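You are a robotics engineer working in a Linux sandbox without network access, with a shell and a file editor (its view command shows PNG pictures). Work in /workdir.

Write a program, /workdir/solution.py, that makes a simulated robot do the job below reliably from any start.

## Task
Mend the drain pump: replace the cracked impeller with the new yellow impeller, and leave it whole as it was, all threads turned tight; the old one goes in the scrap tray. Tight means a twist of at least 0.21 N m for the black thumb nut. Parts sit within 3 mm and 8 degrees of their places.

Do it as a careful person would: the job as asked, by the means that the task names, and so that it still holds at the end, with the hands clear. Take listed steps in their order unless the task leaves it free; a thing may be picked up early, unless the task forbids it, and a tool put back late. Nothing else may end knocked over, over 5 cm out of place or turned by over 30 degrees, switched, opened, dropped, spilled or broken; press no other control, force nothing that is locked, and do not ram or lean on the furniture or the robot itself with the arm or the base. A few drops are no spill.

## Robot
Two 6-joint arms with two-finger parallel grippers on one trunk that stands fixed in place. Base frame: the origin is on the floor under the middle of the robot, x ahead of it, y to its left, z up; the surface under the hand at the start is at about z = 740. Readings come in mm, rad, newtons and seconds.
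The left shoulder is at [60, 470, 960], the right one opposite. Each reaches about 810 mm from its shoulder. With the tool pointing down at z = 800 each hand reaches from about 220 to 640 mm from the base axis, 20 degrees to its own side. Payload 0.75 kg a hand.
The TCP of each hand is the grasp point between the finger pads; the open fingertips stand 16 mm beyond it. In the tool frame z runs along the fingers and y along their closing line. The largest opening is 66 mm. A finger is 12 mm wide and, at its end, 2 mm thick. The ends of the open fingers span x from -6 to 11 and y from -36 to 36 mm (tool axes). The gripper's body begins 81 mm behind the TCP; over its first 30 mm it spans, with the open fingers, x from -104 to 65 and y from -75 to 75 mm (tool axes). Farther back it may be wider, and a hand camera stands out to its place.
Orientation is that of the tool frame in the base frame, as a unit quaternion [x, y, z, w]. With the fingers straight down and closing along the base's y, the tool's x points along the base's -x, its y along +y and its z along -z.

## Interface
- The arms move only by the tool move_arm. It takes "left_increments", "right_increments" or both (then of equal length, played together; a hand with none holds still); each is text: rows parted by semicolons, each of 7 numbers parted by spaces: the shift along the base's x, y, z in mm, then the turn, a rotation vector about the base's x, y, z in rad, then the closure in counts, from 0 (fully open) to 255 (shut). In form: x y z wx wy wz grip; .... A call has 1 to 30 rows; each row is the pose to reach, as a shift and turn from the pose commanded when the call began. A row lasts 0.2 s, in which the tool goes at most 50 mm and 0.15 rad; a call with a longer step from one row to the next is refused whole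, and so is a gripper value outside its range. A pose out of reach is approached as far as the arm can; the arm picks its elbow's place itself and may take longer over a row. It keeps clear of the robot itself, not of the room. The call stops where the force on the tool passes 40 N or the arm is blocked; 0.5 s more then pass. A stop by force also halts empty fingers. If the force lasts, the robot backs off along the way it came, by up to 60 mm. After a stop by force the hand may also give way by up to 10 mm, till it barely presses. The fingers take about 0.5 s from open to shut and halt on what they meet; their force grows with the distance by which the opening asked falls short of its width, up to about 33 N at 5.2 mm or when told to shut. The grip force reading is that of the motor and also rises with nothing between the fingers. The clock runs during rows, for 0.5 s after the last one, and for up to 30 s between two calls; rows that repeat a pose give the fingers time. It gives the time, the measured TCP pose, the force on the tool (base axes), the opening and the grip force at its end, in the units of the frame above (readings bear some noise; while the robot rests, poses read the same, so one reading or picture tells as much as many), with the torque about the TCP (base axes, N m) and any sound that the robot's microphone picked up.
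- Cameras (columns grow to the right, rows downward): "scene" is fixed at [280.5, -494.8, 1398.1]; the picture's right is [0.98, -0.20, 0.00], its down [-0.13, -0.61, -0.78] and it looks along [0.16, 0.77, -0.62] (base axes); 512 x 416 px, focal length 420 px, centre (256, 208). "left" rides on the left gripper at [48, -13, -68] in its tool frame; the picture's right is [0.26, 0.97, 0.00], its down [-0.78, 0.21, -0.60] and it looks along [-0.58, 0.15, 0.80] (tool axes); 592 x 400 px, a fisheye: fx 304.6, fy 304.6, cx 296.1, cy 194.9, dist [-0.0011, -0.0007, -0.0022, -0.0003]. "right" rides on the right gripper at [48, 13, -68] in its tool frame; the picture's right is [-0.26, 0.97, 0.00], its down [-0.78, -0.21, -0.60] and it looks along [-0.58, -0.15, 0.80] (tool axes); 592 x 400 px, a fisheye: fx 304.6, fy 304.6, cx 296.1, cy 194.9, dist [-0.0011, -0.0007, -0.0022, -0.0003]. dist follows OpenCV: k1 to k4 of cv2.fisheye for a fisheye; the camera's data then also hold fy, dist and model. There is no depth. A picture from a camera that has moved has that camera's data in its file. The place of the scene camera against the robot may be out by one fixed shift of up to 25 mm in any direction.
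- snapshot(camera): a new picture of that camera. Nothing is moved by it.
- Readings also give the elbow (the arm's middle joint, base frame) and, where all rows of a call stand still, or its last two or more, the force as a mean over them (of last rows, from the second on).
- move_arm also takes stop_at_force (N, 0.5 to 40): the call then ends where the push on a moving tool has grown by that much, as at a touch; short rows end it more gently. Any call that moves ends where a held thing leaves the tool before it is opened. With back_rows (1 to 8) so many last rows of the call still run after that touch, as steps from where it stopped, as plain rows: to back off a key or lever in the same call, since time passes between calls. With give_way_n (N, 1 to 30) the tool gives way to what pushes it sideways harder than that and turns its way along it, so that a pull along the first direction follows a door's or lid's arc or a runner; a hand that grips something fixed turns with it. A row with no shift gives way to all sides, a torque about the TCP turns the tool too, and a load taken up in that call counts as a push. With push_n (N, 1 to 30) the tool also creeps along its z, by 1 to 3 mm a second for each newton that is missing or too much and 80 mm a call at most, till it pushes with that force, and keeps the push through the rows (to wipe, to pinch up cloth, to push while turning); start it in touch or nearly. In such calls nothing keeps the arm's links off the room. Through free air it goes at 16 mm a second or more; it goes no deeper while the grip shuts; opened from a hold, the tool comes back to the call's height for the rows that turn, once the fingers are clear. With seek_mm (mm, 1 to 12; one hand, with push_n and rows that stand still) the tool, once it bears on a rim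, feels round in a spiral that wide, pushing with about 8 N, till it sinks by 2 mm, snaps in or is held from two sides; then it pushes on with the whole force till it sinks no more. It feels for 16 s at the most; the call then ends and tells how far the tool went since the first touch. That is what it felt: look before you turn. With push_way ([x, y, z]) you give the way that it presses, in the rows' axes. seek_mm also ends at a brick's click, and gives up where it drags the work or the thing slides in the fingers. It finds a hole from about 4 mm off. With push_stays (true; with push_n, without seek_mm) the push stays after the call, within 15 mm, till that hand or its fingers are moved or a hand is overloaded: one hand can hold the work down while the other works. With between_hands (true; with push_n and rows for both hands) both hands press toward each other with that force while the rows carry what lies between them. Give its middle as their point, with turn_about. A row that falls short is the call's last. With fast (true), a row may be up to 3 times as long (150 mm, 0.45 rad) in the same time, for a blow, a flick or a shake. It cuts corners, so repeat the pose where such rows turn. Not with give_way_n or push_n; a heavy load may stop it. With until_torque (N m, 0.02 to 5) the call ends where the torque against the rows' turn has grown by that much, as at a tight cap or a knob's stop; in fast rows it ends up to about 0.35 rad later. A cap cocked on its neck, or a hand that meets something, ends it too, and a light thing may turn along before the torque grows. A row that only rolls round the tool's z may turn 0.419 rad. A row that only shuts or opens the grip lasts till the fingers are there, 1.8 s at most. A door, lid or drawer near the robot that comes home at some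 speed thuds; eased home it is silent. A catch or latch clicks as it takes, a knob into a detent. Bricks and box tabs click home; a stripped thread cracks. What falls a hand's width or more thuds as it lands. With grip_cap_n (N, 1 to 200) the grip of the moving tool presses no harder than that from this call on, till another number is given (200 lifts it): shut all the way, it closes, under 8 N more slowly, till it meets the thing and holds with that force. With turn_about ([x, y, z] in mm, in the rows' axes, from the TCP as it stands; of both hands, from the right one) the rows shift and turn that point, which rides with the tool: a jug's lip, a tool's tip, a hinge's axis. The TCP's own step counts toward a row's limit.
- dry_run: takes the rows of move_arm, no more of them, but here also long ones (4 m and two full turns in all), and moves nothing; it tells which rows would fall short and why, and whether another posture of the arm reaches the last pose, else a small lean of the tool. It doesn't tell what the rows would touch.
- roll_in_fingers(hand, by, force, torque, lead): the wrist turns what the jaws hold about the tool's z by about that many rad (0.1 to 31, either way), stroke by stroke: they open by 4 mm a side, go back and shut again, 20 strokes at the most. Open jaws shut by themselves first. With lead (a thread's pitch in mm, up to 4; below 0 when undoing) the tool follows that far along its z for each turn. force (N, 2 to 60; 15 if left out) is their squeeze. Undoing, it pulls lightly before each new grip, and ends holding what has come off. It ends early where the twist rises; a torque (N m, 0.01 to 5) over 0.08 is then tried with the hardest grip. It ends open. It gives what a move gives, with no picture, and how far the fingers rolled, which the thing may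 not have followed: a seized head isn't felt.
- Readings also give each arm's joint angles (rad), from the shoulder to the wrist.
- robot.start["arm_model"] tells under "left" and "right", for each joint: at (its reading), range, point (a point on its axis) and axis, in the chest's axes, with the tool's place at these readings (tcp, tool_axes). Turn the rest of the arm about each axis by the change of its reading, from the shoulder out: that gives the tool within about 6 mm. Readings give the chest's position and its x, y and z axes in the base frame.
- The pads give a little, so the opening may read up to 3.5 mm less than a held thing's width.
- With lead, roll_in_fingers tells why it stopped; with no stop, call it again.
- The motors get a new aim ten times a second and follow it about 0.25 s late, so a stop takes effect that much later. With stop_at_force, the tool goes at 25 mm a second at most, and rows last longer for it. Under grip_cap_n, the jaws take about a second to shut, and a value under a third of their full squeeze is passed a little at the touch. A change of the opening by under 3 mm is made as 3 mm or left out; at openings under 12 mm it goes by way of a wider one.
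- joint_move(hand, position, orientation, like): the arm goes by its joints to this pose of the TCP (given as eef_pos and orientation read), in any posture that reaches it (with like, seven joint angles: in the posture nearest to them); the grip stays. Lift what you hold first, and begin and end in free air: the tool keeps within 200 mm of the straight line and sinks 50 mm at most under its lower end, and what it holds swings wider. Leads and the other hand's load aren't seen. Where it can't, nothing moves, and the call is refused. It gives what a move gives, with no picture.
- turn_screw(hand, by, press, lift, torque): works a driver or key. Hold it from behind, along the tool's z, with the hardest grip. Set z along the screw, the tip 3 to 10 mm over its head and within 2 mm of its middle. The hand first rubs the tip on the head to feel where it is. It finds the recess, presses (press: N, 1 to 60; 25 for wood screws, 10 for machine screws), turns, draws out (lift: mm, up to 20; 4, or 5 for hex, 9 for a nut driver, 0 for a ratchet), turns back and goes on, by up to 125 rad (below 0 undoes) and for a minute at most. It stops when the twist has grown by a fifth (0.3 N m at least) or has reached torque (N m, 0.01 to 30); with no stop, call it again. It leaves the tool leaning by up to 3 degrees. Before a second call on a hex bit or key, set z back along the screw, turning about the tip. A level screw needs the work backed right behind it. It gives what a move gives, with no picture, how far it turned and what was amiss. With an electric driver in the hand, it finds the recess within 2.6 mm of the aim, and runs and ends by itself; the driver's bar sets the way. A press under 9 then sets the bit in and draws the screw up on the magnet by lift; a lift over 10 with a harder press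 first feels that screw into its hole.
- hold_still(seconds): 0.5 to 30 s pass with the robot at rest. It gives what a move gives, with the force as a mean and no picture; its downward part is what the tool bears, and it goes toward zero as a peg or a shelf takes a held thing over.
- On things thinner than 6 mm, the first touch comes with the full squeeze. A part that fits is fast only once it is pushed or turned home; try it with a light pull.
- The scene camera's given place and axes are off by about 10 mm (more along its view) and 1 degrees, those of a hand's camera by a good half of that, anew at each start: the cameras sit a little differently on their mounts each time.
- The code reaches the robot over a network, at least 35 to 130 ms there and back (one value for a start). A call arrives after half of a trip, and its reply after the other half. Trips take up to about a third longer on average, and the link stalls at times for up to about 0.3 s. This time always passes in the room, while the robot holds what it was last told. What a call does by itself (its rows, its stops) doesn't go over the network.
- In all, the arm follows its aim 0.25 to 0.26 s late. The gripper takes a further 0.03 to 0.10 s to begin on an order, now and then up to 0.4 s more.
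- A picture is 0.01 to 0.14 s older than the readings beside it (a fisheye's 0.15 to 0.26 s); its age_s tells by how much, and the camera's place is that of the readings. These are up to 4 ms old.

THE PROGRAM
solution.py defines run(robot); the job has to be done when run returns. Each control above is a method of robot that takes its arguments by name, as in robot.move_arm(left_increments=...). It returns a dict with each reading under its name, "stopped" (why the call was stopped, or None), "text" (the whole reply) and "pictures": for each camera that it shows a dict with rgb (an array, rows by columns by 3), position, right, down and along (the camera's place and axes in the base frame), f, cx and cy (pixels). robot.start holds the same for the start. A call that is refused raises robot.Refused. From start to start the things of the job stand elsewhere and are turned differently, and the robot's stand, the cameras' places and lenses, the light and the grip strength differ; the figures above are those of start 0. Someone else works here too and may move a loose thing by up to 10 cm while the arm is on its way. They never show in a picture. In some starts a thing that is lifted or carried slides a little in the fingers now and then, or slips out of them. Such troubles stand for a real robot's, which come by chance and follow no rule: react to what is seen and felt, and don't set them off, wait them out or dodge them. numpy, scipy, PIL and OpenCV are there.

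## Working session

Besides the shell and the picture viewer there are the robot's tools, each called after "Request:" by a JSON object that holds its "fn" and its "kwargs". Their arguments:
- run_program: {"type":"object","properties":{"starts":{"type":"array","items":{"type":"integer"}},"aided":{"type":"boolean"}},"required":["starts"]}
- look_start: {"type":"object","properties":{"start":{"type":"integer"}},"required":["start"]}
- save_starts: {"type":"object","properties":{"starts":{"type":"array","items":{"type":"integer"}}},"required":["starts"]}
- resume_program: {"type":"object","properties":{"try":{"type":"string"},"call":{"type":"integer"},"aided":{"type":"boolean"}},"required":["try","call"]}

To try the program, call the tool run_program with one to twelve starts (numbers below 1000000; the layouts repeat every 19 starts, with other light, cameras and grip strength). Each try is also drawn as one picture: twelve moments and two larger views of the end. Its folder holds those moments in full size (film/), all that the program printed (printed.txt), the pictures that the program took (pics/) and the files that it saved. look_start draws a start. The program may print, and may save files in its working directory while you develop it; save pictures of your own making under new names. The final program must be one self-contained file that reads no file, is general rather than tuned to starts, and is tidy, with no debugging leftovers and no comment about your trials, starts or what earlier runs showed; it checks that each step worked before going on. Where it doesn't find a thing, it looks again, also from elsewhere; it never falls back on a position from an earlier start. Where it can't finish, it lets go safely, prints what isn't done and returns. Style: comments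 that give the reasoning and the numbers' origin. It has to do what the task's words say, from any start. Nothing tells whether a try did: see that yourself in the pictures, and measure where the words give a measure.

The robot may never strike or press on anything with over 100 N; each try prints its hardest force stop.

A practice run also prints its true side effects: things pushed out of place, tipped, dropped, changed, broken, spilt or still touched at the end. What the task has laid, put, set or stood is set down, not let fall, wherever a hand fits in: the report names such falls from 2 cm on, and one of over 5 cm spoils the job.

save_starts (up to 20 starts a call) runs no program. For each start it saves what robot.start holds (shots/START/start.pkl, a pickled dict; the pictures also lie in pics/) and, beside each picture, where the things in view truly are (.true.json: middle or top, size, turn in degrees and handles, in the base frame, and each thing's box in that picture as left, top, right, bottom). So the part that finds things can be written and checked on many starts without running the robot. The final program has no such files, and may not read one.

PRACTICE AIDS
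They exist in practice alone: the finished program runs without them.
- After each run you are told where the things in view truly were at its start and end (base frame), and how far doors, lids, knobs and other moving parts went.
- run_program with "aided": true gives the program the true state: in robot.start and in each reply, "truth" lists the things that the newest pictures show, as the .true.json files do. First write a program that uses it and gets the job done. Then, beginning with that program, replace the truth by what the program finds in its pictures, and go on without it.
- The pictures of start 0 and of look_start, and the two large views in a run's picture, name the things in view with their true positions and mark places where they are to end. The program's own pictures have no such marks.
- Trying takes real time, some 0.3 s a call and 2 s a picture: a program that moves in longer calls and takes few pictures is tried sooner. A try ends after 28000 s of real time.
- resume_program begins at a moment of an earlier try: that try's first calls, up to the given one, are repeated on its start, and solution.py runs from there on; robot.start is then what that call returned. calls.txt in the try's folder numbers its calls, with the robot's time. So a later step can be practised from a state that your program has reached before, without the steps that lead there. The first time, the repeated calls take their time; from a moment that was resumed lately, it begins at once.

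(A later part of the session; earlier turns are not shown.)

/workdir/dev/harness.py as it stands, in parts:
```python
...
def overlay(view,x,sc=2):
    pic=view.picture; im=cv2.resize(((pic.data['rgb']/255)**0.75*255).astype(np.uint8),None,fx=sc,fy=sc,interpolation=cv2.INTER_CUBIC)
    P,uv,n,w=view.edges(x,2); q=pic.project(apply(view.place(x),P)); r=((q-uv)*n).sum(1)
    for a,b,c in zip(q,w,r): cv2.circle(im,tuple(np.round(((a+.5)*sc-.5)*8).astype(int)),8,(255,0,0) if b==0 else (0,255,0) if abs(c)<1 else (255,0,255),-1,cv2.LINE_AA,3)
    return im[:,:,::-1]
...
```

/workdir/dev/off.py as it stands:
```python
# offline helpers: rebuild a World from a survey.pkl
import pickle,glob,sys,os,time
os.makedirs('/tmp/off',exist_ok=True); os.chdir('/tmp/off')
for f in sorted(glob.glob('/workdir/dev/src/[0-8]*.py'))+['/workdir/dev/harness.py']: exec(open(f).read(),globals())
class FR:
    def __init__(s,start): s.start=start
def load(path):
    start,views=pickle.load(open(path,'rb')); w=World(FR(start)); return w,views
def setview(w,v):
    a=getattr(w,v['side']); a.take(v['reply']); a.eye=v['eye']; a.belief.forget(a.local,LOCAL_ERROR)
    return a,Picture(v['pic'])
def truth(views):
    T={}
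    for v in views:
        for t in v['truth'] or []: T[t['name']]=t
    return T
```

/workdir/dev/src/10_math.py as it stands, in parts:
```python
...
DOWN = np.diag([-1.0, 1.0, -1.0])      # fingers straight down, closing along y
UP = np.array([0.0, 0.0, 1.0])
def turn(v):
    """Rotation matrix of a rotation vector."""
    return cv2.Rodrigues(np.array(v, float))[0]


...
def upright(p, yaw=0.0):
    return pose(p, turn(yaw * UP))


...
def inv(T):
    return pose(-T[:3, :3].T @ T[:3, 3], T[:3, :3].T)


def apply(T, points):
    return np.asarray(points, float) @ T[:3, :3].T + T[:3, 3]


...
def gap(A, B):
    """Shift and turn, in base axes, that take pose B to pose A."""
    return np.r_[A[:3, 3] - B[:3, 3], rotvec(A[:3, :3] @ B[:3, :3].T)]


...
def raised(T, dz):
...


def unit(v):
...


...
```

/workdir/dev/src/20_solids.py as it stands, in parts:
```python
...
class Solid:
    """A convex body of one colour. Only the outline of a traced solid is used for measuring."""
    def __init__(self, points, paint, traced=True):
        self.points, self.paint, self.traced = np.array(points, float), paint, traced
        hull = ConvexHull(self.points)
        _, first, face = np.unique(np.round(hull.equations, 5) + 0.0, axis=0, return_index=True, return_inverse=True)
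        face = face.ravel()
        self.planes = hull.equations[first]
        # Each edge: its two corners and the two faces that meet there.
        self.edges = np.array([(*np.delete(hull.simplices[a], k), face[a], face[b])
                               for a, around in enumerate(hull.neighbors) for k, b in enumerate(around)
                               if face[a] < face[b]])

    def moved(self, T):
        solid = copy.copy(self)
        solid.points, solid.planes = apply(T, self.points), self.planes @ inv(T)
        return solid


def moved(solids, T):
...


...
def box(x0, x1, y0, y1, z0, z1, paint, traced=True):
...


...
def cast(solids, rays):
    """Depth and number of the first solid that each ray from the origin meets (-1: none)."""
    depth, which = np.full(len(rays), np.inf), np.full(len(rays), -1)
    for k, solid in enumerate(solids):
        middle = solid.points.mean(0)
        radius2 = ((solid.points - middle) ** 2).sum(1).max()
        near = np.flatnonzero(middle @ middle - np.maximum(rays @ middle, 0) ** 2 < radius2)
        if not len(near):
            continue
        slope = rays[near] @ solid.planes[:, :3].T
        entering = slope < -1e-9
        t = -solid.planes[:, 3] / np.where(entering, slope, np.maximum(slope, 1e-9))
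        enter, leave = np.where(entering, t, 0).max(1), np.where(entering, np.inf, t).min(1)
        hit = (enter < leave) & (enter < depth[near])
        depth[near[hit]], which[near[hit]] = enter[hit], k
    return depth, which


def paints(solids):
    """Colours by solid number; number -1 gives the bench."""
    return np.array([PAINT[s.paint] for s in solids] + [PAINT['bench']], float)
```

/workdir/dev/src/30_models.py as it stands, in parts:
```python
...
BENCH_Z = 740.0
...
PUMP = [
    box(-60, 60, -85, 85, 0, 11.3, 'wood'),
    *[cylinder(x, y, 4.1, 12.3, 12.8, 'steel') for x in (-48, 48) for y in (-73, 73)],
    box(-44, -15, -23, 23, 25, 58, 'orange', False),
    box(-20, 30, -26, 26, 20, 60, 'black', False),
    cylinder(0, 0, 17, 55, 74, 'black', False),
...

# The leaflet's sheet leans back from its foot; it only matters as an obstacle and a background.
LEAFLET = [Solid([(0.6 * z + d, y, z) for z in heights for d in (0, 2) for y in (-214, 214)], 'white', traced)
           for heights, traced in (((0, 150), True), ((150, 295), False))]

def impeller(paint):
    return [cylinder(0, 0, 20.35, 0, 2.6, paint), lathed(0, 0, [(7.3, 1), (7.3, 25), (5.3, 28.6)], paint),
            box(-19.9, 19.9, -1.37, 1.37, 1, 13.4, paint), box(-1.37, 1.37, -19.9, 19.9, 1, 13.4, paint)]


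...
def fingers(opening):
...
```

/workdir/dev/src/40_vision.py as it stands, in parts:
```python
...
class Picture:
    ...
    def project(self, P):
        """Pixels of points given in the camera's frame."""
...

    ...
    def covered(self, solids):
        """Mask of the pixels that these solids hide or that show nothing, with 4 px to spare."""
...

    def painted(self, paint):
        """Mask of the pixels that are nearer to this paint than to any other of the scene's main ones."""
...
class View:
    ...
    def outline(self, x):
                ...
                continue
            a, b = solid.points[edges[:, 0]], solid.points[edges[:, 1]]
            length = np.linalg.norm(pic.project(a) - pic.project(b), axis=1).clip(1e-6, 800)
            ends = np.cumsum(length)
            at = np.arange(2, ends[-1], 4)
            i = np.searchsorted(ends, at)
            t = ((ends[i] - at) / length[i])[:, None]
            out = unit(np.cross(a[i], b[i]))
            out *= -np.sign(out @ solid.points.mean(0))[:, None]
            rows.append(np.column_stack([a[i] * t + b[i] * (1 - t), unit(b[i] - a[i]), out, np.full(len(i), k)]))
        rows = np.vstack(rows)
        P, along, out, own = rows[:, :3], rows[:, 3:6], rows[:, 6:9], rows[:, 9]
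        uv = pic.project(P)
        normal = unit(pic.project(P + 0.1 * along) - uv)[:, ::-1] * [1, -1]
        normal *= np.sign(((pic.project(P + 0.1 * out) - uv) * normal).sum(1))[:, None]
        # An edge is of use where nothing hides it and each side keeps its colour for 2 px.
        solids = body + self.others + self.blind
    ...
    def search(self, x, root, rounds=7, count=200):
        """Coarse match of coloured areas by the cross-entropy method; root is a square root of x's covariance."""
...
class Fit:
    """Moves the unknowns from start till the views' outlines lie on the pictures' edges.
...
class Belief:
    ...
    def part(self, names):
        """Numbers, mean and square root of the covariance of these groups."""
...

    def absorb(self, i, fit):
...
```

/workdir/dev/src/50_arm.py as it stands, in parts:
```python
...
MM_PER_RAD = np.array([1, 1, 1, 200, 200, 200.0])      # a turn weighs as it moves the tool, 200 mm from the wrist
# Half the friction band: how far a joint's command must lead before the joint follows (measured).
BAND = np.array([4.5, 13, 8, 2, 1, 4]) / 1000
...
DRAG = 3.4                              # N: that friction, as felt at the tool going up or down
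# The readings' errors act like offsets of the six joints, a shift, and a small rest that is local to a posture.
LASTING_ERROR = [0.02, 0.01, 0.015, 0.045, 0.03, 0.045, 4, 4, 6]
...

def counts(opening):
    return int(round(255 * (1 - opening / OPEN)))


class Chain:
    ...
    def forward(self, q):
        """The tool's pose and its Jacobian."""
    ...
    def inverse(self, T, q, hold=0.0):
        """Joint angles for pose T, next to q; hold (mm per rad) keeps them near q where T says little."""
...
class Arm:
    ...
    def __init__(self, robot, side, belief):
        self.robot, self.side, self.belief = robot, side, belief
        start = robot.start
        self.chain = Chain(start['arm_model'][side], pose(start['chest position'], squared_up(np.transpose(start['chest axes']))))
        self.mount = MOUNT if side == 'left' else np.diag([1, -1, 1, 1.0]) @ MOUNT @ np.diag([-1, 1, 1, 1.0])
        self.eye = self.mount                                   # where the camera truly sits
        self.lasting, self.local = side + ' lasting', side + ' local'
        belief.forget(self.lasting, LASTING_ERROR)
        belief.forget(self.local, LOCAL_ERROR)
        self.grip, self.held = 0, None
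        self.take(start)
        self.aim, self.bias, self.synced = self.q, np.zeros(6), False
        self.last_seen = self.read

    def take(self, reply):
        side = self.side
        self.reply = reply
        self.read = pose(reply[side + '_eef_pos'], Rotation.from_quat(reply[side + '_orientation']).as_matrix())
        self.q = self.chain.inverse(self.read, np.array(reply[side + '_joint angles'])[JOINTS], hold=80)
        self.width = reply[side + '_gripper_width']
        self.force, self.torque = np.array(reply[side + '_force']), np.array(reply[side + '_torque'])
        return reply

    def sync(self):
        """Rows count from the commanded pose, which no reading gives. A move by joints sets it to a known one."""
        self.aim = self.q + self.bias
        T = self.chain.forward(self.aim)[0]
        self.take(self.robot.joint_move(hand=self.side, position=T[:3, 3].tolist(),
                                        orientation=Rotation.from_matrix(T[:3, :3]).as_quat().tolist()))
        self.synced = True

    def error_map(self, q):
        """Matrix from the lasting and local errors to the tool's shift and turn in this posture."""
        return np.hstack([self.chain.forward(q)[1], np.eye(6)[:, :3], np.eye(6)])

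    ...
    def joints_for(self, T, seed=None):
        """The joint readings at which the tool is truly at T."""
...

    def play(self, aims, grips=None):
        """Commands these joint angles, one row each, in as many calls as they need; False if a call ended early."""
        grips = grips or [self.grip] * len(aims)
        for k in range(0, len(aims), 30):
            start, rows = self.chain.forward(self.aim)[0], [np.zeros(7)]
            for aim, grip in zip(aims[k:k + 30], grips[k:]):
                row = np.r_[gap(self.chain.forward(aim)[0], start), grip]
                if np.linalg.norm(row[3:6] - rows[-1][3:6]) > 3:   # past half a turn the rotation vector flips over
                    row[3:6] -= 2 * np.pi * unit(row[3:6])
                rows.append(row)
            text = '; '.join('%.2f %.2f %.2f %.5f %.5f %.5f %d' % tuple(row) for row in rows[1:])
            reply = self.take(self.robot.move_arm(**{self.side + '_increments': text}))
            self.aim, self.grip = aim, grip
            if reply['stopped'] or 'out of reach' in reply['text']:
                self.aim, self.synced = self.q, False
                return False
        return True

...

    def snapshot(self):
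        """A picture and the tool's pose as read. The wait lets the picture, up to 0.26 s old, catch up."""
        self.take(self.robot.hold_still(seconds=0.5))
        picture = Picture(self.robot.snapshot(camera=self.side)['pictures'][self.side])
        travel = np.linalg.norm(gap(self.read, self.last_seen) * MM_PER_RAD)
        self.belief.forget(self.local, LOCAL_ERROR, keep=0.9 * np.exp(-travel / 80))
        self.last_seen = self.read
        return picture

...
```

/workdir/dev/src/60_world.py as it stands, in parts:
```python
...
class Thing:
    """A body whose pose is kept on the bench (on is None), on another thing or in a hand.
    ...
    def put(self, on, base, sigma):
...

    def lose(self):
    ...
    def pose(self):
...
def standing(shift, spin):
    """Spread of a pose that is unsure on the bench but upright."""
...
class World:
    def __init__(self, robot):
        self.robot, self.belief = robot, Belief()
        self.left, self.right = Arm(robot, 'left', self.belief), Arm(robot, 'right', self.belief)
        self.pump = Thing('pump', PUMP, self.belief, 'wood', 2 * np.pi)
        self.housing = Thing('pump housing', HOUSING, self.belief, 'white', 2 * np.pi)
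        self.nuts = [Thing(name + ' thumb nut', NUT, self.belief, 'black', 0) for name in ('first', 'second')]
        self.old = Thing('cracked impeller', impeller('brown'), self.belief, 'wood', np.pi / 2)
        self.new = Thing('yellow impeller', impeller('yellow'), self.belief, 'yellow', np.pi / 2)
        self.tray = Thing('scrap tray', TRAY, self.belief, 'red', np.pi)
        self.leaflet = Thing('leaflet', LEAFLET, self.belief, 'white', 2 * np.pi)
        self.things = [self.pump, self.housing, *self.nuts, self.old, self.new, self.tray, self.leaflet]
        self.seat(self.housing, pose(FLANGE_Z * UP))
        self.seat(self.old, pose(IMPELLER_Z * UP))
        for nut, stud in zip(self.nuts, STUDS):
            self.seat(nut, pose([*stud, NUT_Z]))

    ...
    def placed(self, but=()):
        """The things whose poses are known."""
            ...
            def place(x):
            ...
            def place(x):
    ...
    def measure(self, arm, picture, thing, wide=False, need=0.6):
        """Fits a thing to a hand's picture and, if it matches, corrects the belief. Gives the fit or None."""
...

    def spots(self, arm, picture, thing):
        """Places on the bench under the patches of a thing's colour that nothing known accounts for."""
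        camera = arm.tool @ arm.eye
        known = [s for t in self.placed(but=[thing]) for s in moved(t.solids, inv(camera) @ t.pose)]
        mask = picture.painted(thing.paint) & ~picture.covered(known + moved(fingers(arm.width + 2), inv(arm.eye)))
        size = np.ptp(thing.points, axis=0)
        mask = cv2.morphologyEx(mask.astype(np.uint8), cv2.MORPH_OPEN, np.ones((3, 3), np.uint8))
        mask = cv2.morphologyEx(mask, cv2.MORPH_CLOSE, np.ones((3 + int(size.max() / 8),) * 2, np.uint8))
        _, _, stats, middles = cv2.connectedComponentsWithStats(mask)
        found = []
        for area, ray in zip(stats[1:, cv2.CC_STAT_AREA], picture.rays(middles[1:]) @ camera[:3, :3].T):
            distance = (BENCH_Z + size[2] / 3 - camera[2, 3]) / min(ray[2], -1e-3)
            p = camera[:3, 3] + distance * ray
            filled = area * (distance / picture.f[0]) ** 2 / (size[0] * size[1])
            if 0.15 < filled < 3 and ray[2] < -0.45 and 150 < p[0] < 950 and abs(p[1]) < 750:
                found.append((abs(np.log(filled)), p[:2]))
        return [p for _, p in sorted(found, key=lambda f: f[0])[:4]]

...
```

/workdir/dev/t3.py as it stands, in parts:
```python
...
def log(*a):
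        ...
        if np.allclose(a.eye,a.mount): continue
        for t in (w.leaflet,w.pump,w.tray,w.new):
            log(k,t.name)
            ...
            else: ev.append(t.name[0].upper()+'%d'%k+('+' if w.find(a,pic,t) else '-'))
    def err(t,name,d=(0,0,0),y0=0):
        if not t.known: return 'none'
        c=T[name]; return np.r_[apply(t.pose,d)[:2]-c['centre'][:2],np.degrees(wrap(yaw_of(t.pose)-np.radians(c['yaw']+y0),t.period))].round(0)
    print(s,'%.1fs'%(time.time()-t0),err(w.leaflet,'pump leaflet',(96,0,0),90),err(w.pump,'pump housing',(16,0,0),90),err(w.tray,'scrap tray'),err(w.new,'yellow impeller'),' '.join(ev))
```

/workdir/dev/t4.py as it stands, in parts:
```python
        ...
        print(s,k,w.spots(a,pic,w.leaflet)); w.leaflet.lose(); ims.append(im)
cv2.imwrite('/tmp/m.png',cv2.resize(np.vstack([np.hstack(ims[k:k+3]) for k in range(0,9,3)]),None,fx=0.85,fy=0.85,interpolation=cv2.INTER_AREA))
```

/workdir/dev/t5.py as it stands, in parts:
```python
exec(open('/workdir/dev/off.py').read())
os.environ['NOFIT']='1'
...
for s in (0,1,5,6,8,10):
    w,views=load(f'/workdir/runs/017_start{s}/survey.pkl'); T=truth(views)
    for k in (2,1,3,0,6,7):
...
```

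```bash
cd /workdir/dev; python3 - <<'EOF'
s=open('src/30_models.py').read()
a=s.index("# The leaflet's sheet"); b=s.index('\n\n\ndef impeller')
s=s[:a]+'''

def leaflet(y0, y1):
    """The leaflet's sheet, leaning back from its foot on the y axis."""
    return [Solid([(0.6 * z + d, y, z) for z in (0, 290) for d in (0, 3) for y in (y0, y1)], 'white')]'''+s[b:]
s=s.replace('\n\n\n\ndef leaflet','\n\n\ndef leaflet')
open('src/30_models.py','w').write(s)

s=open('src/60_world.py').read()
s=s.replace('''        self.leaflet = Thing('leaflet', LEAFLET, self.belief, 'white', 2 * np.pi)
''','''        self.leaflet, self.foot = [], np.zeros((0, 2))
''').replace('self.tray, self.leaflet]','self.tray]')
a=s.index('    def spots(')
s=s[:a]+'''    def unexplained(self, arm, picture, but=()):
        """Mask of the pixels that neither the fingers nor the things with known poses cover."""
        to_camera = inv(arm.tool @ arm.eye)
        known = [s for t in self.placed(but) for s in moved(t.solids, to_camera @ t.pose)]
        return ~picture.covered(known + moved(fingers(arm.width + 2), inv(arm.eye)))

    @staticmethod
    def ground(arm, picture, uv, height=0.0):
        """Where these pixels' rays meet a plane at this height over the bench."""
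        camera = arm.tool @ arm.eye
        rays = picture.rays(uv) @ camera[:3, :3].T
        return camera[:3, 3] + rays * (BENCH_Z + height - camera[2, 3]) / np.minimum(rays[..., 2:], -1e-3)

    def patches(self, arm, picture, thing):
        """Middles of the patches of a thing's colour that are about its size and have bench around them."""
        size, free = np.ptp(thing.points, axis=0), self.unexplained(arm, picture, but=[thing])
        mask = cv2.morphologyEx((picture.painted(thing.paint) & free).astype(np.uint8), cv2.MORPH_OPEN, np.ones((3, 3)))
        mask = cv2.morphologyEx(mask, cv2.MORPH_CLOSE, np.ones((3 + int(size.max() / 8),) * 2))
        count, labels, stats, middles = cv2.connectedComponentsWithStats(mask)
        bench, found = picture.painted('bench'), []
        for k in range(1, count):
            p = self.ground(arm, picture, middles[k], size[2] / 3)
            scale = np.linalg.norm(p - (arm.tool @ arm.eye)[:3, 3]) / picture.f[0]
            filled = stats[k, cv2.CC_STAT_AREA] * scale ** 2 / (size[0] * size[1])
            if 0.15 < filled < 3 and 150 < p[0] < 800 and abs(p[1]) < 750:
                distance = cv2.distanceTransform((labels != k).astype(np.uint8), cv2.DIST_L2, 3)
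                around = bench[(distance > 3) & (distance < 4 + 8 / scale) & free]
                if around.size and around.mean() > 0.35:        # unlike the pictures on the leaflet
                    found.append((abs(np.log(filled)) - around.mean(), p[:2]))
        return [p for _, p in sorted(found, key=lambda f: f[0])[:3]]

    def find(self, arm, picture, thing):
        """Looks for a thing anywhere on the bench in this picture, turned any way."""
        thing.lose()
        size, tries, fits = np.ptp(thing.points, axis=0).max(), [], []
        middle = (thing.points.min(0) + thing.points.max(0)) / 2 * [1, 1, 0]
        for xy in self.patches(arm, picture, thing):
            for yaw in np.linspace(0, thing.period, max(4, round(thing.period / 0.8)) if thing.period else 1, endpoint=False):
                thing.put(None, upright([*xy, BENCH_Z], yaw) @ pose(-middle), standing(0.2 * size, 0.25))
                view, _, mean, root = self.view(arm, picture, thing)
                x, cost = view.search(mean, root, rounds=5, count=100)
                tries.append((cost, thing.base, x))
        for cost, base, x in sorted(tries, key=lambda t: t[0])[:4]:
            thing.put(None, base, standing(0.2 * size, 0.25))
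            view, i, mean, root = self.view(arm, picture, thing)
            fit = Fit([view], x, mean, root, (8, 5, 3, 2, 2))
            if fit.share > 0.7 and fit.count >= 15:
                fits.append((fit.share - 0.02 * fit.surprise, base, fit))
        thing.lose()
        if fits:
            _, base, fit = max(fits, key=lambda f: f[0])
            thing.put(None, base, standing(0.2 * size, 0.25))
            self.belief.absorb(i, fit)
        return bool(fits)

    def trace_leaflet(self, arm, picture):
        """Finds the line on which the leaflet's white sheet meets the bench."""
        free = self.unexplained(arm, picture)
        sheet = cv2.morphologyEx((picture.painted('white') & free).astype(np.uint8), cv2.MORPH_OPEN, np.ones((5, 5)))
        _, labels, stats, _ = cv2.connectedComponentsWithStats(sheet)
        sheet = (stats[:, cv2.CC_STAT_AREA] > 2000)[labels] & (labels > 0)
        bench = picture.painted('bench') & free
        # The picture's top is toward the robot.
        v, u = np.nonzero(sheet[5:] & ~sheet[4:-1] & bench[:-5])
        points = self.ground(arm, picture, np.column_stack([u, v + 4.5]))[:, :2]
        self.foot = np.vstack([self.foot, points[(points[:, 0] < 1000) & (np.abs(points[:, 1]) < 650)]])
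        best = 40
        for yaw in np.arange(-0.7, 0.7, 0.02) if len(self.foot) else ():
            x, y = (self.foot @ turn(yaw * UP)[:2, :2]).T
            for front in np.arange(400, 900, 4.0):
                on_line = np.abs(x - front) < 6
                if on_line.sum() > best:
                    best, (low, high) = on_line.sum(), np.percentile(y[on_line], [3, 97])
                    # It is 430 mm wide; what has not been seen of it may lie to either side.
                    self.leaflet = moved(leaflet(min(low, high - 430), max(high, low + 430)),
                                         upright(BENCH_Z * UP, yaw) @ pose([front, 0, 0]))
'''
open('src/60_world.py','w').write(s)
s=open('t3.py').read()
s=s.replace("for t in (w.leaflet,w.pump,w.tray,w.new):","for t in (w.pump,w.tray,w.new):").replace("    def err(","        w.trace_leaflet(a,pic)\n    c=T['pump leaflet']; lf=apply(inv(upright([*c['centre'][:2],740],np.radians(c['yaw']+90))@pose([-96,0,0])),w.leaflet[0].points[:2,:])[:,:2].round().ravel() if w.leaflet else None\n    def err(").replace("err(w.leaflet,'pump leaflet',(96,0,0),90)","lf")
open('t3.py','w').write(s)
EOF
python3 t3.py | cut -c1-170
```

```text
0 4.6s [   0. -258.   -2.  233.] [-1. -2.  0.] [-1. -2. -0.] [-2. -2. -2.] P2+ S2+ Y2+ p1+ s1+ y1+ p3+ s3- y3- p0+ s0- y0+ p6+ s6+ y6+ p7- s7+ y7-
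1 5.5s [   0. -248.    7.  226.] [ 6. -5. -0.] [ 3. -6. -2.] [ 5. -4. 40.] P2+ S2+ Y2- p1+ s1- Y1+ p3+ s3- y3- p0+ s0+ y0+ p6- s6+ y6+ p7+ s7- y7-
2 3.8s [   3. -217.    1.  287.] [2. 8. 1.] [5. 3. 0.] [ 3.  8. -1.] P2+ S2+ Y2+ p1+ s1- y1+ p3+ s3- y3+ p0+ s0- y0-
3 3.5s [  15. -220.    2.  297.] [ 7. 10.  1.] [10.  6.  1.] [7. 8. 1.] P2+ S2+ Y2- p1+ s1+ Y1+ p3+ s3- y3- p0+ s0- y0-
5 4.9s [   3. -224.    9.  231.] [ 5. -0. -0.] [ 3. -3. -0.] [ 4.  2. 14.] P2+ S2- Y2- p1+ S1+ Y1+ p3+ s3- y3- p0+ s0- y0- p6+ s6+ y6- p7+ s7- y7-
6 5.3s [ -30. -247.   -7.  272.] [-4. -1.  0.] [  9. -10.  89.] [-4. -1.  0.] P2+ S2+ Y2+ p1+ s1- y1+ p3+ s3- y3- p0+ s0- y0+ p6- s6- y6+ p7+ s7- y7-
7 3.6s [   0. -220.    7.  262.] [1. 6. 0.] [ 3.  2. -0.] [ 2.  5. 40.] P2+ S2- Y2+ p1+ S1+ y1- p3+ s3- y3- p0+ s0- y0-
8 3.6s [  -3. -242.  -20.  233.] [-0.  5.  1.] [3. 1. 1.] none P2+ S2+ Y2- p1+ s1+ Y1- p3+ s3- Y3- p0+ s0- Y0- p6+ s6+ Y6- p7+ s7+ Y7-
9 4.1s [  -6. -227.    9.  281.] [ 1. -0. -0.] [-11.   1. -90.] [ 1. -1. -1.] P2+ S2+ Y2+ p1+ s1+ y1- p3+ s3- y3- p0+ s0- y0-
10 4.7s [   3. -227.   -2.  312.] [3. 3. 0.] [ 6.  0. -0.] [4. 4. 1.] P2+ S2+ Y2+ p1+ s1+ y1- p3+ s3- y3- p0+ s0- y0- p6+ s6+ y6- p7+ s7+ y7+
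```

```bash
cd /workdir/dev; cat > t6.py <<'EOF'
exec(open('/workdir/dev/off.py').read())
ims=[]
for s in (0,5,6,8):
    w,views=load(f'/workdir/runs/017_start{s}/survey.pkl'); T=truth(views)
    for k in (2,1,6,7):
        a,pic=setview(w,views[k])
        (w.measure if w.pump.known else w.find)(a,pic,w.pump)
    c=T['scrap tray']
    for k in (6,7):
        a,pic=setview(w,views[k])
        w.tray.put(None,upright([*c['centre'][:2],740],np.radians(c['yaw'])),standing(20,0.02))
        f=w.measure(a,pic,w.tray,True,0.2); 
        if f is None: continue
        view,i,mean,root=w.view(a,pic,w.tray); im=overlay(view,mean,3); u,v=(pic.project(view.place(mean)[:3,3])*3).astype(int)
        im=cv2.copyMakeBorder(im,200,200,200,200,0)[v:v+400,u+10:u+390]; ims.append(im); print(s,k,f.share)
while len(ims)<8: ims.append(ims[0]*0)
cv2.imwrite('/tmp/m.png',np.vstack([np.hstack(ims[k:k+4]) for k in range(0,8,4)]))
EOF
python3 t6.py
```

```text
0 6 0.9512195121951219
0 7 1.0
5 6 0.9247311827956989
6 6 0.92
6 7 0.9090909090909091
8 6 0.7045454545454546
8 7 0.9117647058823529Traceback (most recent call last):
  File "/workdir/dev/t6.py", line 17, in <module>
    cv2.imwrite('/tmp/m.png',np.vstack([np.hstack(ims[k:k+4]) for k in range(0,8,4)]))
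                                        ~~~~~~~~~^^^^^^^^^^^^
    return _nx.concatenate(arrs, 1, dtype=dtype, casting=casting)
           ~~~~~~~~~~~~~~~^^^^^^^^^^^^^^^^^^^^^^^^^^^^^^^^^^^^^^^
ValueError: all the input array dimensions except for the concatenation axis must match exactly, but along dimension 0, the array at index 0 has size 400 and the array at index 1 has size 0
```

View /tmp/m.png

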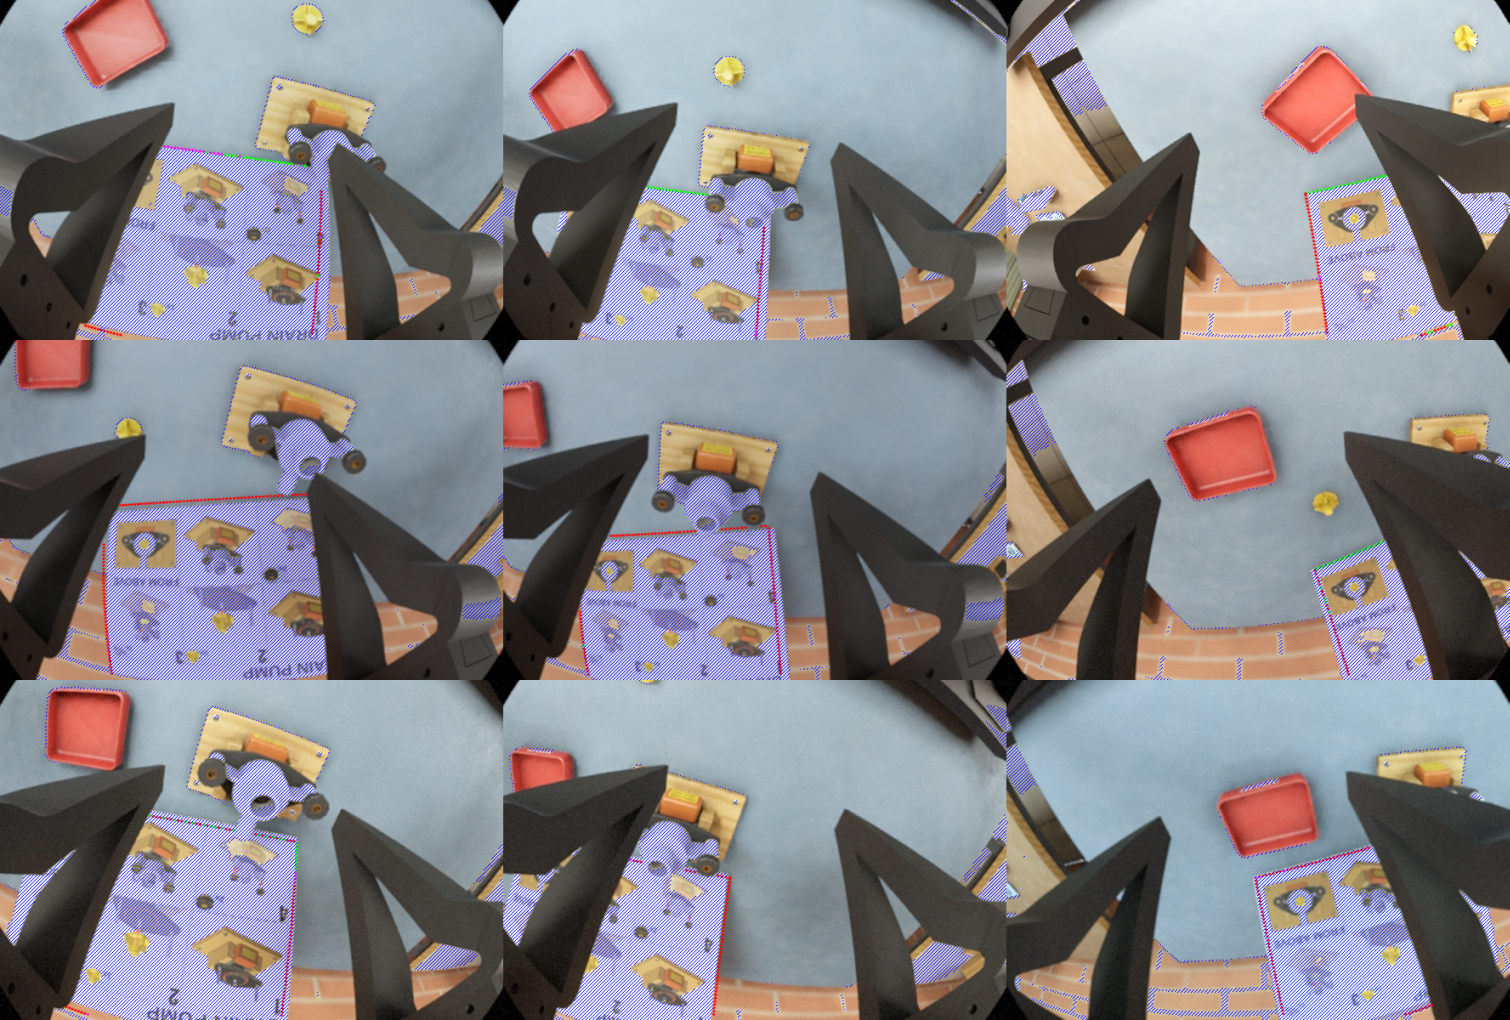

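```bash
cd /workdir/runs; awk '/checkpoint h/,/checkpoint i/' 013_start4/log.txt | grep -E '^at|^push|move_arm' | sed -E 's/\[.stops so far.*//' | cut -c1-150 | tail -32; echo; grep -E 'pull|^rise' 012_start4/log.txt | cut -c1-120 | tail -14
```

```text
at [-0.6  -1.02 21.23] [([490.0, 199.0, 856.0], 90.0, 0, [841.0, 871.0]), ([403.0, 312.0, 754.0], -93.0, 0, [740.0, 769.0])]
  #382 471.5 move_arm l  p[489.5, 198.3, 872.5] w13.6 g32.9 F[1.2, -1.0, 1.5] T[0.1, -0.02, 0.01]  
  #383 472.5 move_arm l  p[488.8, 199.5, 870.1] w13.6 g33.3 F[-0.6, 0.1, 1.9] T[0.0, 0.12, -0.03]  
  #384 473.5 move_arm l  p[490.1, 199.6, 869.2] w13.6 g33.1 F[2.5, -2.0, 2.2] T[-0.03, 0.04, -0.07]  
  #385 474.5 move_arm l  p[488.8, 199.5, 869.2] w13.6 g32.8 F[-6.2, 3.6, -0.2] T[0.01, -0.1, 0.05]  
  #386 475.5 move_arm l  p[489.7, 200.3, 869.4] w13.6 g32.6 F[-5.8, 3.7, -0.4] T[0.08, 0.03, 0.11]  
  #387 476.4 move_arm l  p[490.7, 199.4, 871.5] w13.6 g33.0 F[-7.8, 4.8, 0.1] T[0.0, -0.11, 0.07]  
at [ 0.   -0.05 18.71] [([491.0, 200.0, 853.0], 90.0, 1, [839.0, 868.0]), ([403.0, 312.0, 754.0], -93.0, 0, [740.0, 769.0])]
  #390 479.1 move_arm l  p[490.5, 199.5, 866.4] w13.6 g33.5 F[0.6, -0.9, 7.7] T[0.05, 0.23, -0.06]  
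at [-0.13 -0.17 13.42] [([491.0, 200.0, 849.0], 90.0, 1, [834.0, 863.0]), ([403.0, 312.0, 754.0], -93.0, 0, [740.0, 769.0])]
  #393 481.8 move_arm l  p[491.0, 199.0, 863.3] w13.6 g33.5 F[-2.4, 1.7, 14.9] T[0.19, 0.4, -0.05]  
at [-0.29 -0.75 10.53] [([491.0, 200.0, 845.0], 90.0, 2, [830.0, 861.0]), ([403.0, 312.0, 754.0], -93.0, 0, [740.0, 769.0])]
  #396 484.0 move_arm l  p[490.9, 199.1, 855.3] w13.6 g33.3 F[-6.6, 4.0, 13.3] T[-0.08, -0.08, -0.06]  
push 3 [-0.35 -0.54  2.5 ] [([491.0, 200.0, 838.0], 90.0, 3, [822.0, 853.0]), ([403.0, 312.0, 754.0], -93.0, 0, [740.0, 769.0])]
  #397 485.0 move_arm l  p[491.0, 199.0, 855.1] w13.6 g32.8 F[-4.6, 2.8, 19.2] T[0.05, -0.14, 0.05]  
push 6 [-0.25 -0.64  2.3 ] [([491.0, 200.0, 837.0], 90.0, 3, [822.0, 853.0]), ([403.0, 312.0, 754.0], -93.0, 0, [740.0, 769.0])]
  #398 486.0 move_arm l  p[490.4, 198.9, 854.2] w13.6 g32.6 F[-3.1, 3.0, 25.5] T[0.13, 0.0, -0.04]  
push 9 [-0.98 -0.76  1.41] [([490.0, 200.0, 836.0], 90.0, 0, [822.0, 851.0]), ([403.0, 312.0, 754.0], -93.0, 0, [740.0, 769.0])]
  #399 487.0 move_arm l  p[490.5, 199.0, 854.1] w13.6 g33.0 F[1.6, -0.8, 35.0] T[0.22, 0.22, 0.03]  
push 12 [-0.81 -0.65  1.31] [([490.0, 200.0, 836.0], 90.0, 0, [822.0, 851.0]), ([403.0, 312.0, 754.0], -93.0, 0, [740.0, 769.0])]
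  #400 487.9 move_arm l  p[490.5, 199.0, 854.0] w13.6 g32.5 F[1.3, 0.6, 38.9] T[0.13, 0.25, 0.01]  
push 15 [-0.81 -0.65  1.21] [([490.0, 200.0, 836.0], 90.0, 0, [822.0, 851.0]), ([403.0, 312.0, 754.0], -93.0, 0, [740.0, 769.0])]
  #401 488.9 move_arm l  p[490.1, 198.9, 854.3] w13.6 g32.9 F[4.6, -3.9, 3.2] T[0.22, 0.09, -0.01] stopped in row 2 (left hand): the force on the tool
push 18 [-1.27 -0.76  1.52] [([490.0, 200.0, 837.0], 90.0, 0, [822.0, 851.0]), ([403.0, 312.0, 754.0], -93.0, 0, [740.0, 769.0])]
  #402 490.3 move_arm l  p[490.1, 198.9, 854.3] w13.6 g32.9 F[4.7, -4.0, 3.6] T[0.19, 0.06, 0.03] stopped in row 3 (left hand): the force on the tool 
push 21 [-1.14 -0.81  1.51] [([490.0, 200.0, 837.0], 90.0, 0, [822.0, 851.0]), ([403.0, 312.0, 754.0], -93.0, 0, [740.0, 769.0])]
  #403 491.6 move_arm l  p[490.1, 198.9, 854.3] w13.6 g33.1 F[4.4, -3.9, 3.7] T[0.1, 0.08, 0.04] stopped in row 3 (left hand): the force on the tool p
push 24 [-1.12 -0.87  1.52] [([490.0, 200.0, 837.0], 90.0, 0, [822.0, 851.0]), ([403.0, 312.0, 754.0], -93.0, 0, [740.0, 769.0])]
at [-0.14 -0.59  1.71] [([490.0, 200.0, 837.0], 90.0, 0, [822.0, 851.0]), ([403.0, 312.0, 754.0], -93.0, 0, [740.0, 769.0])]
  #406 493.7 move_arm l  p[490.1, 198.8, 854.4] w13.6 g32.9 F[3.3, -2.4, -2.6] T[0.28, 0.3, -0.03]  
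  #407 494.9 move_arm l  p[493.5, 196.7, 857.5] w30.4 g0.0 F[3.4, -2.5, -2.4] T[-0.01, 0.04, -0.1]  
  #408 496.3 move_arm l  p[498.5, 193.1, 906.8] w30.4 g0.1 F[0.3, 0.3, -3.2] T[-0.05, 0.0, -0.04]  

pull 2 -0.09376853356116044 [([490.0, 200.0, 837.0], -90.0, 0, [822.0, 851.0])]
pull 4 -0.0938278707714062 [([490.0, 200.0, 837.0], -90.0, 0, [822.0, 851.0])]
pull 6 -0.10032768707048945 [([490.0, 200.0, 837.0], -90.0, 0, [822.0, 851.0])]
pull 8 1.3993477701725396 [([490.0, 200.0, 838.0], -90.0, 0, [823.0, 852.0])]
pull 10 1.4867371189678806 [([490.0, 200.0, 838.0], -90.0, 0, [823.0, 852.0])]
pull 13 1.6869685062756616 [([490.0, 200.0, 838.0], -90.0, 0, [823.0, 853.0])]
pull 16 3.589526697253291 [([491.0, 200.0, 840.0], -90.0, 0, [825.0, 855.0])]
pull 20 6.091784264762282 [([491.0, 199.0, 843.0], -91.0, 3, [827.0, 859.0])]
```

```bash
cd /workdir/dev; cp -r src /tmp/src_old; python3 - <<'EOF'
s=open('src/50_arm.py').read()
a=s.index("# Half the friction band"); b=s.index("# The readings' errors")
s=s[:a]+'''# How far a joint's command must lead before the joint follows, and how far the joint sags; at 450 mm of reach.
BAND = np.array([4.5, 13, 8, 2, 1, 4]) / 1000
SAG = np.array([0, -18, -8, 0, 0, 0]) / 1000
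STIFFNESS = np.array([240, 240, 240, 45, 45, 20]) * 1000.0      # N mm per rad that a blocked joint lags
TOUCH = 7.0                             # N: friction alone reads up to 5 N going up or down
'''+s[b:]
s=s.replace('''def counts(opening):''','''class Trouble(Exception):
    """A step did not go as it should; the text says what was seen or felt."""


def counts(opening):''',1)
a=s.index("        self.grip, self.held = 0, None"); b=s.index("    def take(")
s=s[:a]+'''        self.grip, self.held, self.sag = 0, None, SAG
        self.take(start)
        self.aim, self.last_seen = self.q, self.read

'''+s[b:]
a=s.index("    def sync("); b=s.index("    def error_map(")
s=s[:a]+'''    def load(self, q):
        """Sag and friction of the two lifting joints grow with the reach."""
        reach = np.linalg.norm((self.chain.forward(q)[0][:3, 3] - self.chain.shoulder)[:2]) / 450
        return np.array([1, reach, reach, 1, 1, 1])

    def easy(self, q):
        """The command that holds the arm at q without pushing."""
        return q + self.sag * self.load(q)

    def sync(self):
        """Rows count from the commanded pose, which no reading gives. A move by joints sets it to a known one."""
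        self.aim = self.easy(self.q)
        T = self.chain.forward(self.aim)[0]
        self.take(self.robot.joint_move(hand=self.side, position=T[:3, 3].tolist(),
                                        orientation=Rotation.from_matrix(T[:3, :3]).as_quat().tolist(),
                                        like=list(self.reply[self.side + '_joint angles'])))

'''+s[b:]
a=s.index("    def play("); b=s.index("    def snapshot(")
s=s[:a]+'''    def spare_reach(self, T):
        """By how much a true pose is within reach, beyond 4 mm that keep the elbow bent."""
        return self.chain.slack(pose(-self.belief[self.lasting][6:]) @ T) - 4

    def eased(self, T, point=(0, 0, 0)):
        """Pose T, leaned toward the shoulder about this point of the tool as far as the reach needs."""
        pivot = pose(apply(T, point))
        axis = unit(np.cross(T[:3, 3] - self.chain.shoulder, UP))
        for lean in np.arange(0, 0.7, 0.005):
            leaned = pivot @ pose(R=turn(lean * axis)) @ inv(pivot) @ T
            if self.spare_reach(leaned) >= 0:
                return leaned
        raise Trouble('the place is out of reach')

    def facing(self, p, roll=0.0):
        """The pose at p with the fingers down and the last joint at about this angle."""
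        return pose(p, turn((np.arctan2(*(p - self.chain.shoulder)[1::-1]) + roll) * UP) @ DOWN)

    def play(self, aims, grips=None):
        """Commands these joint angles, one row each, in as many calls as they need."""
        grips = grips or [self.grip] * len(aims)
        for k in range(0, len(aims), 30):
            start, rows = self.chain.forward(self.aim)[0], [np.zeros(7)]
            for aim, grip in zip(aims[k:k + 30], grips[k:]):
                row = np.r_[gap(self.chain.forward(aim)[0], start), grip]
                if np.linalg.norm(row[3:6] - rows[-1][3:6]) > 3:   # past half a turn the rotation vector flips over
                    row[3:6] -= 2 * np.pi * unit(row[3:6])
                rows.append(row)
            text = '; '.join('%.2f %.2f %.2f %.5f %.5f %.5f %d' % tuple(row) for row in rows[1:])
            reply = self.take(self.robot.move_arm(**{self.side + '_increments': text}))
            self.aim, self.grip = aim, grip
            why = reply['stopped'] or ('a pose was out of reach' if 'out of reach' in reply['text'] else None)
            if why:
                self.sync()
            if self.held and self.grip == 255 and self.width < 4:
                why = 'the %s slipped out of the fingers' % self.held.name
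                self.held.fall()
                self.held = None
            if why:
                raise Trouble(why)

    def sweep(self, aims, rest=0):
        """Like play, with rows put in where a step would be longer than a row may be."""
        rows = [self.aim]
        for aim in aims:
            step = gap(self.chain.forward(aim)[0], self.chain.forward(rows[-1])[0])
            n = int(np.ceil(max(np.linalg.norm(step[:3]) / 44, np.linalg.norm(step[3:]) / 0.14, abs(aim - rows[-1])[5] / 1.5, 1e-6)))
            rows += list(np.linspace(rows[-1], aim, n + 1)[1:])
        self.play(rows[1:] + rows[-1:] * rest)

    def follow(self, path):
        """Takes the joints along a path through free air, leading each by its friction band in the way that it goes."""
        start, aims, way, anchor = self.q, [], np.zeros(6), self.q
        lead = np.clip(self.aim - self.easy(start), -BAND - 0.008, BAND + 0.008)
        for q in path:
            moving = np.abs(q - anchor) > 0.004
            way, anchor = np.where(moving, np.sign(q - anchor), way), np.where(moving, q, anchor)
            aims.append(self.easy(q) + np.where(way, way * BAND * self.load(q), lead))
        self.sweep(aims)
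        # A joint that has come a good way rests at the edge of its band; what is left over is sag.
        rest = (self.aim - self.easy(self.q)) / self.load(self.q) - way * BAND
        self.sag = self.sag + np.where(np.abs(self.q - start) > 0.012, 0.4 * np.clip(rest, -0.012, 0.012), 0)

    def line(self, T, step=36.0, start=None, near=False):
        """Joint path on which the TCP goes straight to T while the joints share out the turn."""
        start = self.q if start is None else start
        goal = self.joints_for(T, start if near else None)
        A, B = self.chain.forward(start)[0], self.chain.forward(goal)[0]
        n = int(np.ceil(max(np.linalg.norm(B[:3, 3] - A[:3, 3]) / step, np.abs(goal - start).max() / 0.125,
                            np.linalg.norm(gap(B, A)[3:]) / 0.125, 1e-6)))
        path = []
        for t in np.arange(1, n) / n:
            q = start + t * (goal - start)
            between = pose(A[:3, 3] + t * (B[:3, 3] - A[:3, 3]), self.chain.forward(q)[0][:3, :3])
            path.append(self.chain.inverse(between, q) if self.chain.slack(between) > 3 else q)
        return path + [goal]

    def go(self, T, point=(0, 0, 0), step=10.0):
        """A short, slow move."""
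        self.follow(self.line(self.eased(T, point), step, near=True))

    def wrist_step(self, T, point, miss):
        """The turn of the last three joints that shifts a point of the tool by miss and brings the yaw to T's."""
        J = self.chain.forward(self.q)[1][:, 3:]
        J = np.vstack([(J[:3] + np.cross(J[3:].T, T[:3, :3] @ point).T)[:2], J[5]])
        return np.r_[0, 0, 0, np.linalg.solve(J, np.r_[miss[:2], gap(T, self.tool)[5]])]

    def settle(self, T, point=(0, 0, 0), within=0.8, height=1.5):
        """Corrects till this point of the tool is in its place; the wrist, with the least friction, does the finest part."""
        T = self.eased(T, point)
        for _ in range(12):
            miss, spin = apply(T, point) - apply(self.tool, point), gap(T, self.tool)[3:]
            posed = abs(miss[2]) < height and np.linalg.norm(spin[:2]) < 0.02
            if posed and abs(spin[2]) < 0.02 and np.linalg.norm(miss[:2]) < within:
                return
            if posed and np.linalg.norm(miss[:2]) < 2.5:
                step = self.wrist_step(T, point, miss)
            else:
                step = self.joints_for(T, self.q) - self.q
            # The command is added to, so a joint that sticks is soon pulled along.
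            way = np.sign(step) * (np.abs(step) > 0.002)
            slack = np.maximum(0.6 * BAND * self.load(self.q) - way * (self.aim - self.easy(self.q)), 0)
            self.sweep([self.aim + 0.8 * step + way * slack], rest=1)
        if np.linalg.norm(apply(T, point) - apply(self.tool, point)) > 2 + 2 * height:
            raise Trouble('the hand does not get to its place')

    def slide(self, distance, limit, point=(0, 0, 0), chunk=6.0):
        """Goes straight up (below zero: down) in steps, against a force of up to limit. True if it got all the way."""
        start, sense, trim, wanted = self.tool, np.sign(distance), np.zeros(6), None
        lead, moving, extra = self.aim - self.easy(self.q), True, 0.0
        for count in range(60):
            gone = sense * (apply(self.tool, point) - apply(start, point))[2]
            felt = -sense * self.force[2] if count else 0.0
            if gone > abs(distance) - 1:
                return True
            if felt > max(TOUCH, limit - 2.5) and (not moving or limit <= TOUCH):
                return False
            step = min(chunk, abs(distance) - gone) if felt < TOUCH else 0.5
            here, q = (self.joints_for(self.eased(raised(start, sense * d), point), self.q) for d in (gone, gone + step))
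            # A joint that this motion turns is led by its band; the others keep their commands.
            turned = np.abs(q - here) > 0.0004 * step
            aim = self.easy(q) + np.where(turned, np.sign(q - here) * BAND * self.load(q), lead) + trim
            if felt < TOUCH:
                # In free air the wrist takes out any drift, and a hand that lags is led on farther.
                miss = apply(start, point) - apply(self.tool, point)
                change = 0.6 * self.wrist_step(start, point, miss) * [0, 0, 0, 1, 1, 0]
                change = np.clip(trim + change, -0.015, 0.015) - trim
                trim, aim, wanted = trim + change, aim + change, None
                effort = extra = extra + (0 if moving else 2)
            else:
                # Against a resistance the joints' give is used so that the push is along the way only.
                if wanted is not None and not moving:
                    extra += 0.7 * (wanted - felt)
                wanted = min(felt + 5, limit)
                effort = wanted - 4 + extra
            before = self.read[2, 3]
            self.sweep([aim + sense * effort * self.chain.forward(q)[1][2] / STIFFNESS], rest=1)
            moving = sense * (self.read[2, 3] - before) > 0.4
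        return False

    def relax(self):
        self.sweep([self.easy(self.q)])

    def jaws(self, opening):
        """Opens or shuts the jaws to this width without moving the arm."""
        self.play([self.aim] * 2, [counts(opening)] * 2)

    def roll(self, angle, lift=0.0):
        """Turns the last joint to this angle; the others only follow a thread's lead."""
        aim = np.r_[self.chain.inverse(raised(self.chain.forward(self.aim)[0], lift), self.aim)[:5], angle]
        self.play(np.linspace(self.aim, aim, int(abs(angle - self.aim[5]) / 0.4) + 2)[1:])

'''+s[b:]
open('src/50_arm.py','w').write(s)

s=open('src/20_solids.py').read()
s=s.replace('''        self.planes = hull.equations[first]
''','''        self.planes = hull.equations[first]
        self.middle = self.points.mean(0)
        self.radius = np.linalg.norm(self.points - self.middle, axis=1).max()
''',1)
s=s.replace('''        solid.points, solid.planes = apply(T, self.points), self.planes @ inv(T)
''','''        solid.points, solid.middle, solid.planes = apply(T, self.points), apply(T, self.middle), self.planes @ inv(T)
''',1)
s=s.replace('''        middle = solid.points.mean(0)
        radius2 = ((solid.points - middle) ** 2).sum(1).max()
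        near = np.flatnonzero(middle @ middle - np.maximum(rays @ middle, 0) ** 2 < radius2)
''','''        near = np.flatnonzero(solid.middle @ solid.middle - np.maximum(rays @ solid.middle, 0) ** 2 < solid.radius ** 2)
''',1)
s=s.replace('''def paints(solids):''','''def clearance(these, those, enough):
    """The least gap between two sets of solids, judged by their faces, up to enough; below zero they may overlap."""
    def beyond(a, b):
        return (b.points @ a.planes[:, :3].T + a.planes[:, 3]).min(0).max()

    least = enough
    for a in these:
        for b in those:
            if np.linalg.norm(a.middle - b.middle) - a.radius - b.radius < least:
                least = min(least, max(beyond(a, b), beyond(b, a)))
    return least


def paints(solids):''',1)
open('src/20_solids.py','w').write(s)

s=open('src/40_vision.py').read()
s=s.replace("solid.points.mean(0)","solid.middle")
open('src/40_vision.py','w').write(s)

s=open('src/30_models.py').read()
s+='''

# The gripper's body as the robot's description bounds it, and the hand camera on either side.
GRIPPER = [box(-104, 65, -75, 75, -160, -81, 'finger'), box(33, 63, -27, 27, -81, -55, 'finger')]
'''
open('src/30_models.py','w').write(s)
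EOF
cat > t7.py <<'EOF'
exec(open('/workdir/dev/off.py').read())
w,views=load('/workdir/runs/017_start10/survey.pkl'); L=w.left
for sh,xy,lf in (((540,200),(656,159),(821,127,-87)),((490,200),(619,124),(820,160,-88)),((490,150),(595,147),(790,150,-90)),((490,200),(557,-29),(759,161,-72)),((490,150),(513,7),(760,100,-90)),((490,150),(521,-39),(751,138,-78))):
    obst=moved(PUMP,pose([*sh,740]))+moved(leaflet(-215,215),upright([*lf[:2],740],np.radians(lf[2]+90))@pose([-96,0,0]))
    res=[]
    for roll in np.arange(-3,3.01,0.25):
        for lean in np.arange(-0.7,0.7,0.04):
            G=L.facing(np.array([*xy,772.]),roll)@pose(R=turn([0,lean,0]))
            if L.spare_reach(raised(G,5))<0: continue
            res.append((clearance(moved(fingers(30)+GRIPPER,G),obst,30),clearance(moved(fingers(30),G),obst,30),roll,np.degrees(lean)))
    res=np.array(res); print(xy); print(res[np.argsort(-np.minimum(res[:,0],12)+0.1*abs(res[:,3])+abs(res[:,2]))[:3]])
EOF
python3 t7.py
```

```text
(656, 159)
[[ -0.13  28.77   0.25 -21.77]
 [ -0.45  11.4   -0.25 -21.77]
 [ -2.34  22.79   0.   -21.77]]
(619, 124)
[[ 16.96  30.     0.   -17.19]
 [ 14.95  30.     0.   -19.48]
 [ 14.27  30.    -0.25 -17.19]]
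(595, 147)
[[ 15.71  15.71  -1.   -14.9 ]
 [ 14.24  14.24  -1.   -17.19]
 [ 12.77  12.77  -1.   -19.48]]
(557, -29)
[[ 30.    30.     0.   -30.94]
 [ 30.    30.     0.   -33.23]
 [ 29.01  30.     0.   -35.52]]
(513, 7)
[[ 16.45  30.     1.   -28.65]
 [ 16.45  30.     1.   -30.94]
 [ 16.45  30.     1.   -33.23]]
(521, -39)
[[ 17.47  30.    -0.25 -26.36]
 [ 11.76  30.    -0.25 -28.65]
 [ 27.11  30.     0.5  -30.94]]
```

```bash
cd /workdir/dev; cat > t8.py <<'EOF'
exec(open('/workdir/dev/off.py').read())
ims=[]
for s,side in ((7,'right'),(17,'right'),(10,'left'),(0,'right')):
    st=pickle.load(open(f'/workdir/shots/{s}/start.pkl','rb')); w=World(FR(st)); a=getattr(w,side); pic=Picture(st['pictures']['scene'])
    T=inv(pic.given)@a.tool; sc=4
    im=cv2.resize((((st['pictures']['scene']['rgb']/255)**0.5)*255).astype(np.uint8),None,fx=sc,fy=sc,interpolation=cv2.INTER_CUBIC)
    for sol in moved(GRIPPER+fingers(66)[::3],T):
        for e in sol.edges:
            p=(pic.project(sol.points[e[:2]])*sc).astype(int); cv2.line(im,tuple(p[0]),tuple(p[1]),(255,0,0),1)
    u,v=(pic.project(apply(T,[-15,0,-80]))*sc).astype(int); im=cv2.copyMakeBorder(im,400,400,400,400,0)
    ims.append(im[v+400-330:v+400+330,u+400-370:u+400+370])
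cv2.imwrite('/tmp/m.png',np.vstack([np.hstack(ims[:2]),np.hstack(ims[2:])])[:,:,::-1])
EOF
python3 t8.py
```

```text
(no output)
```

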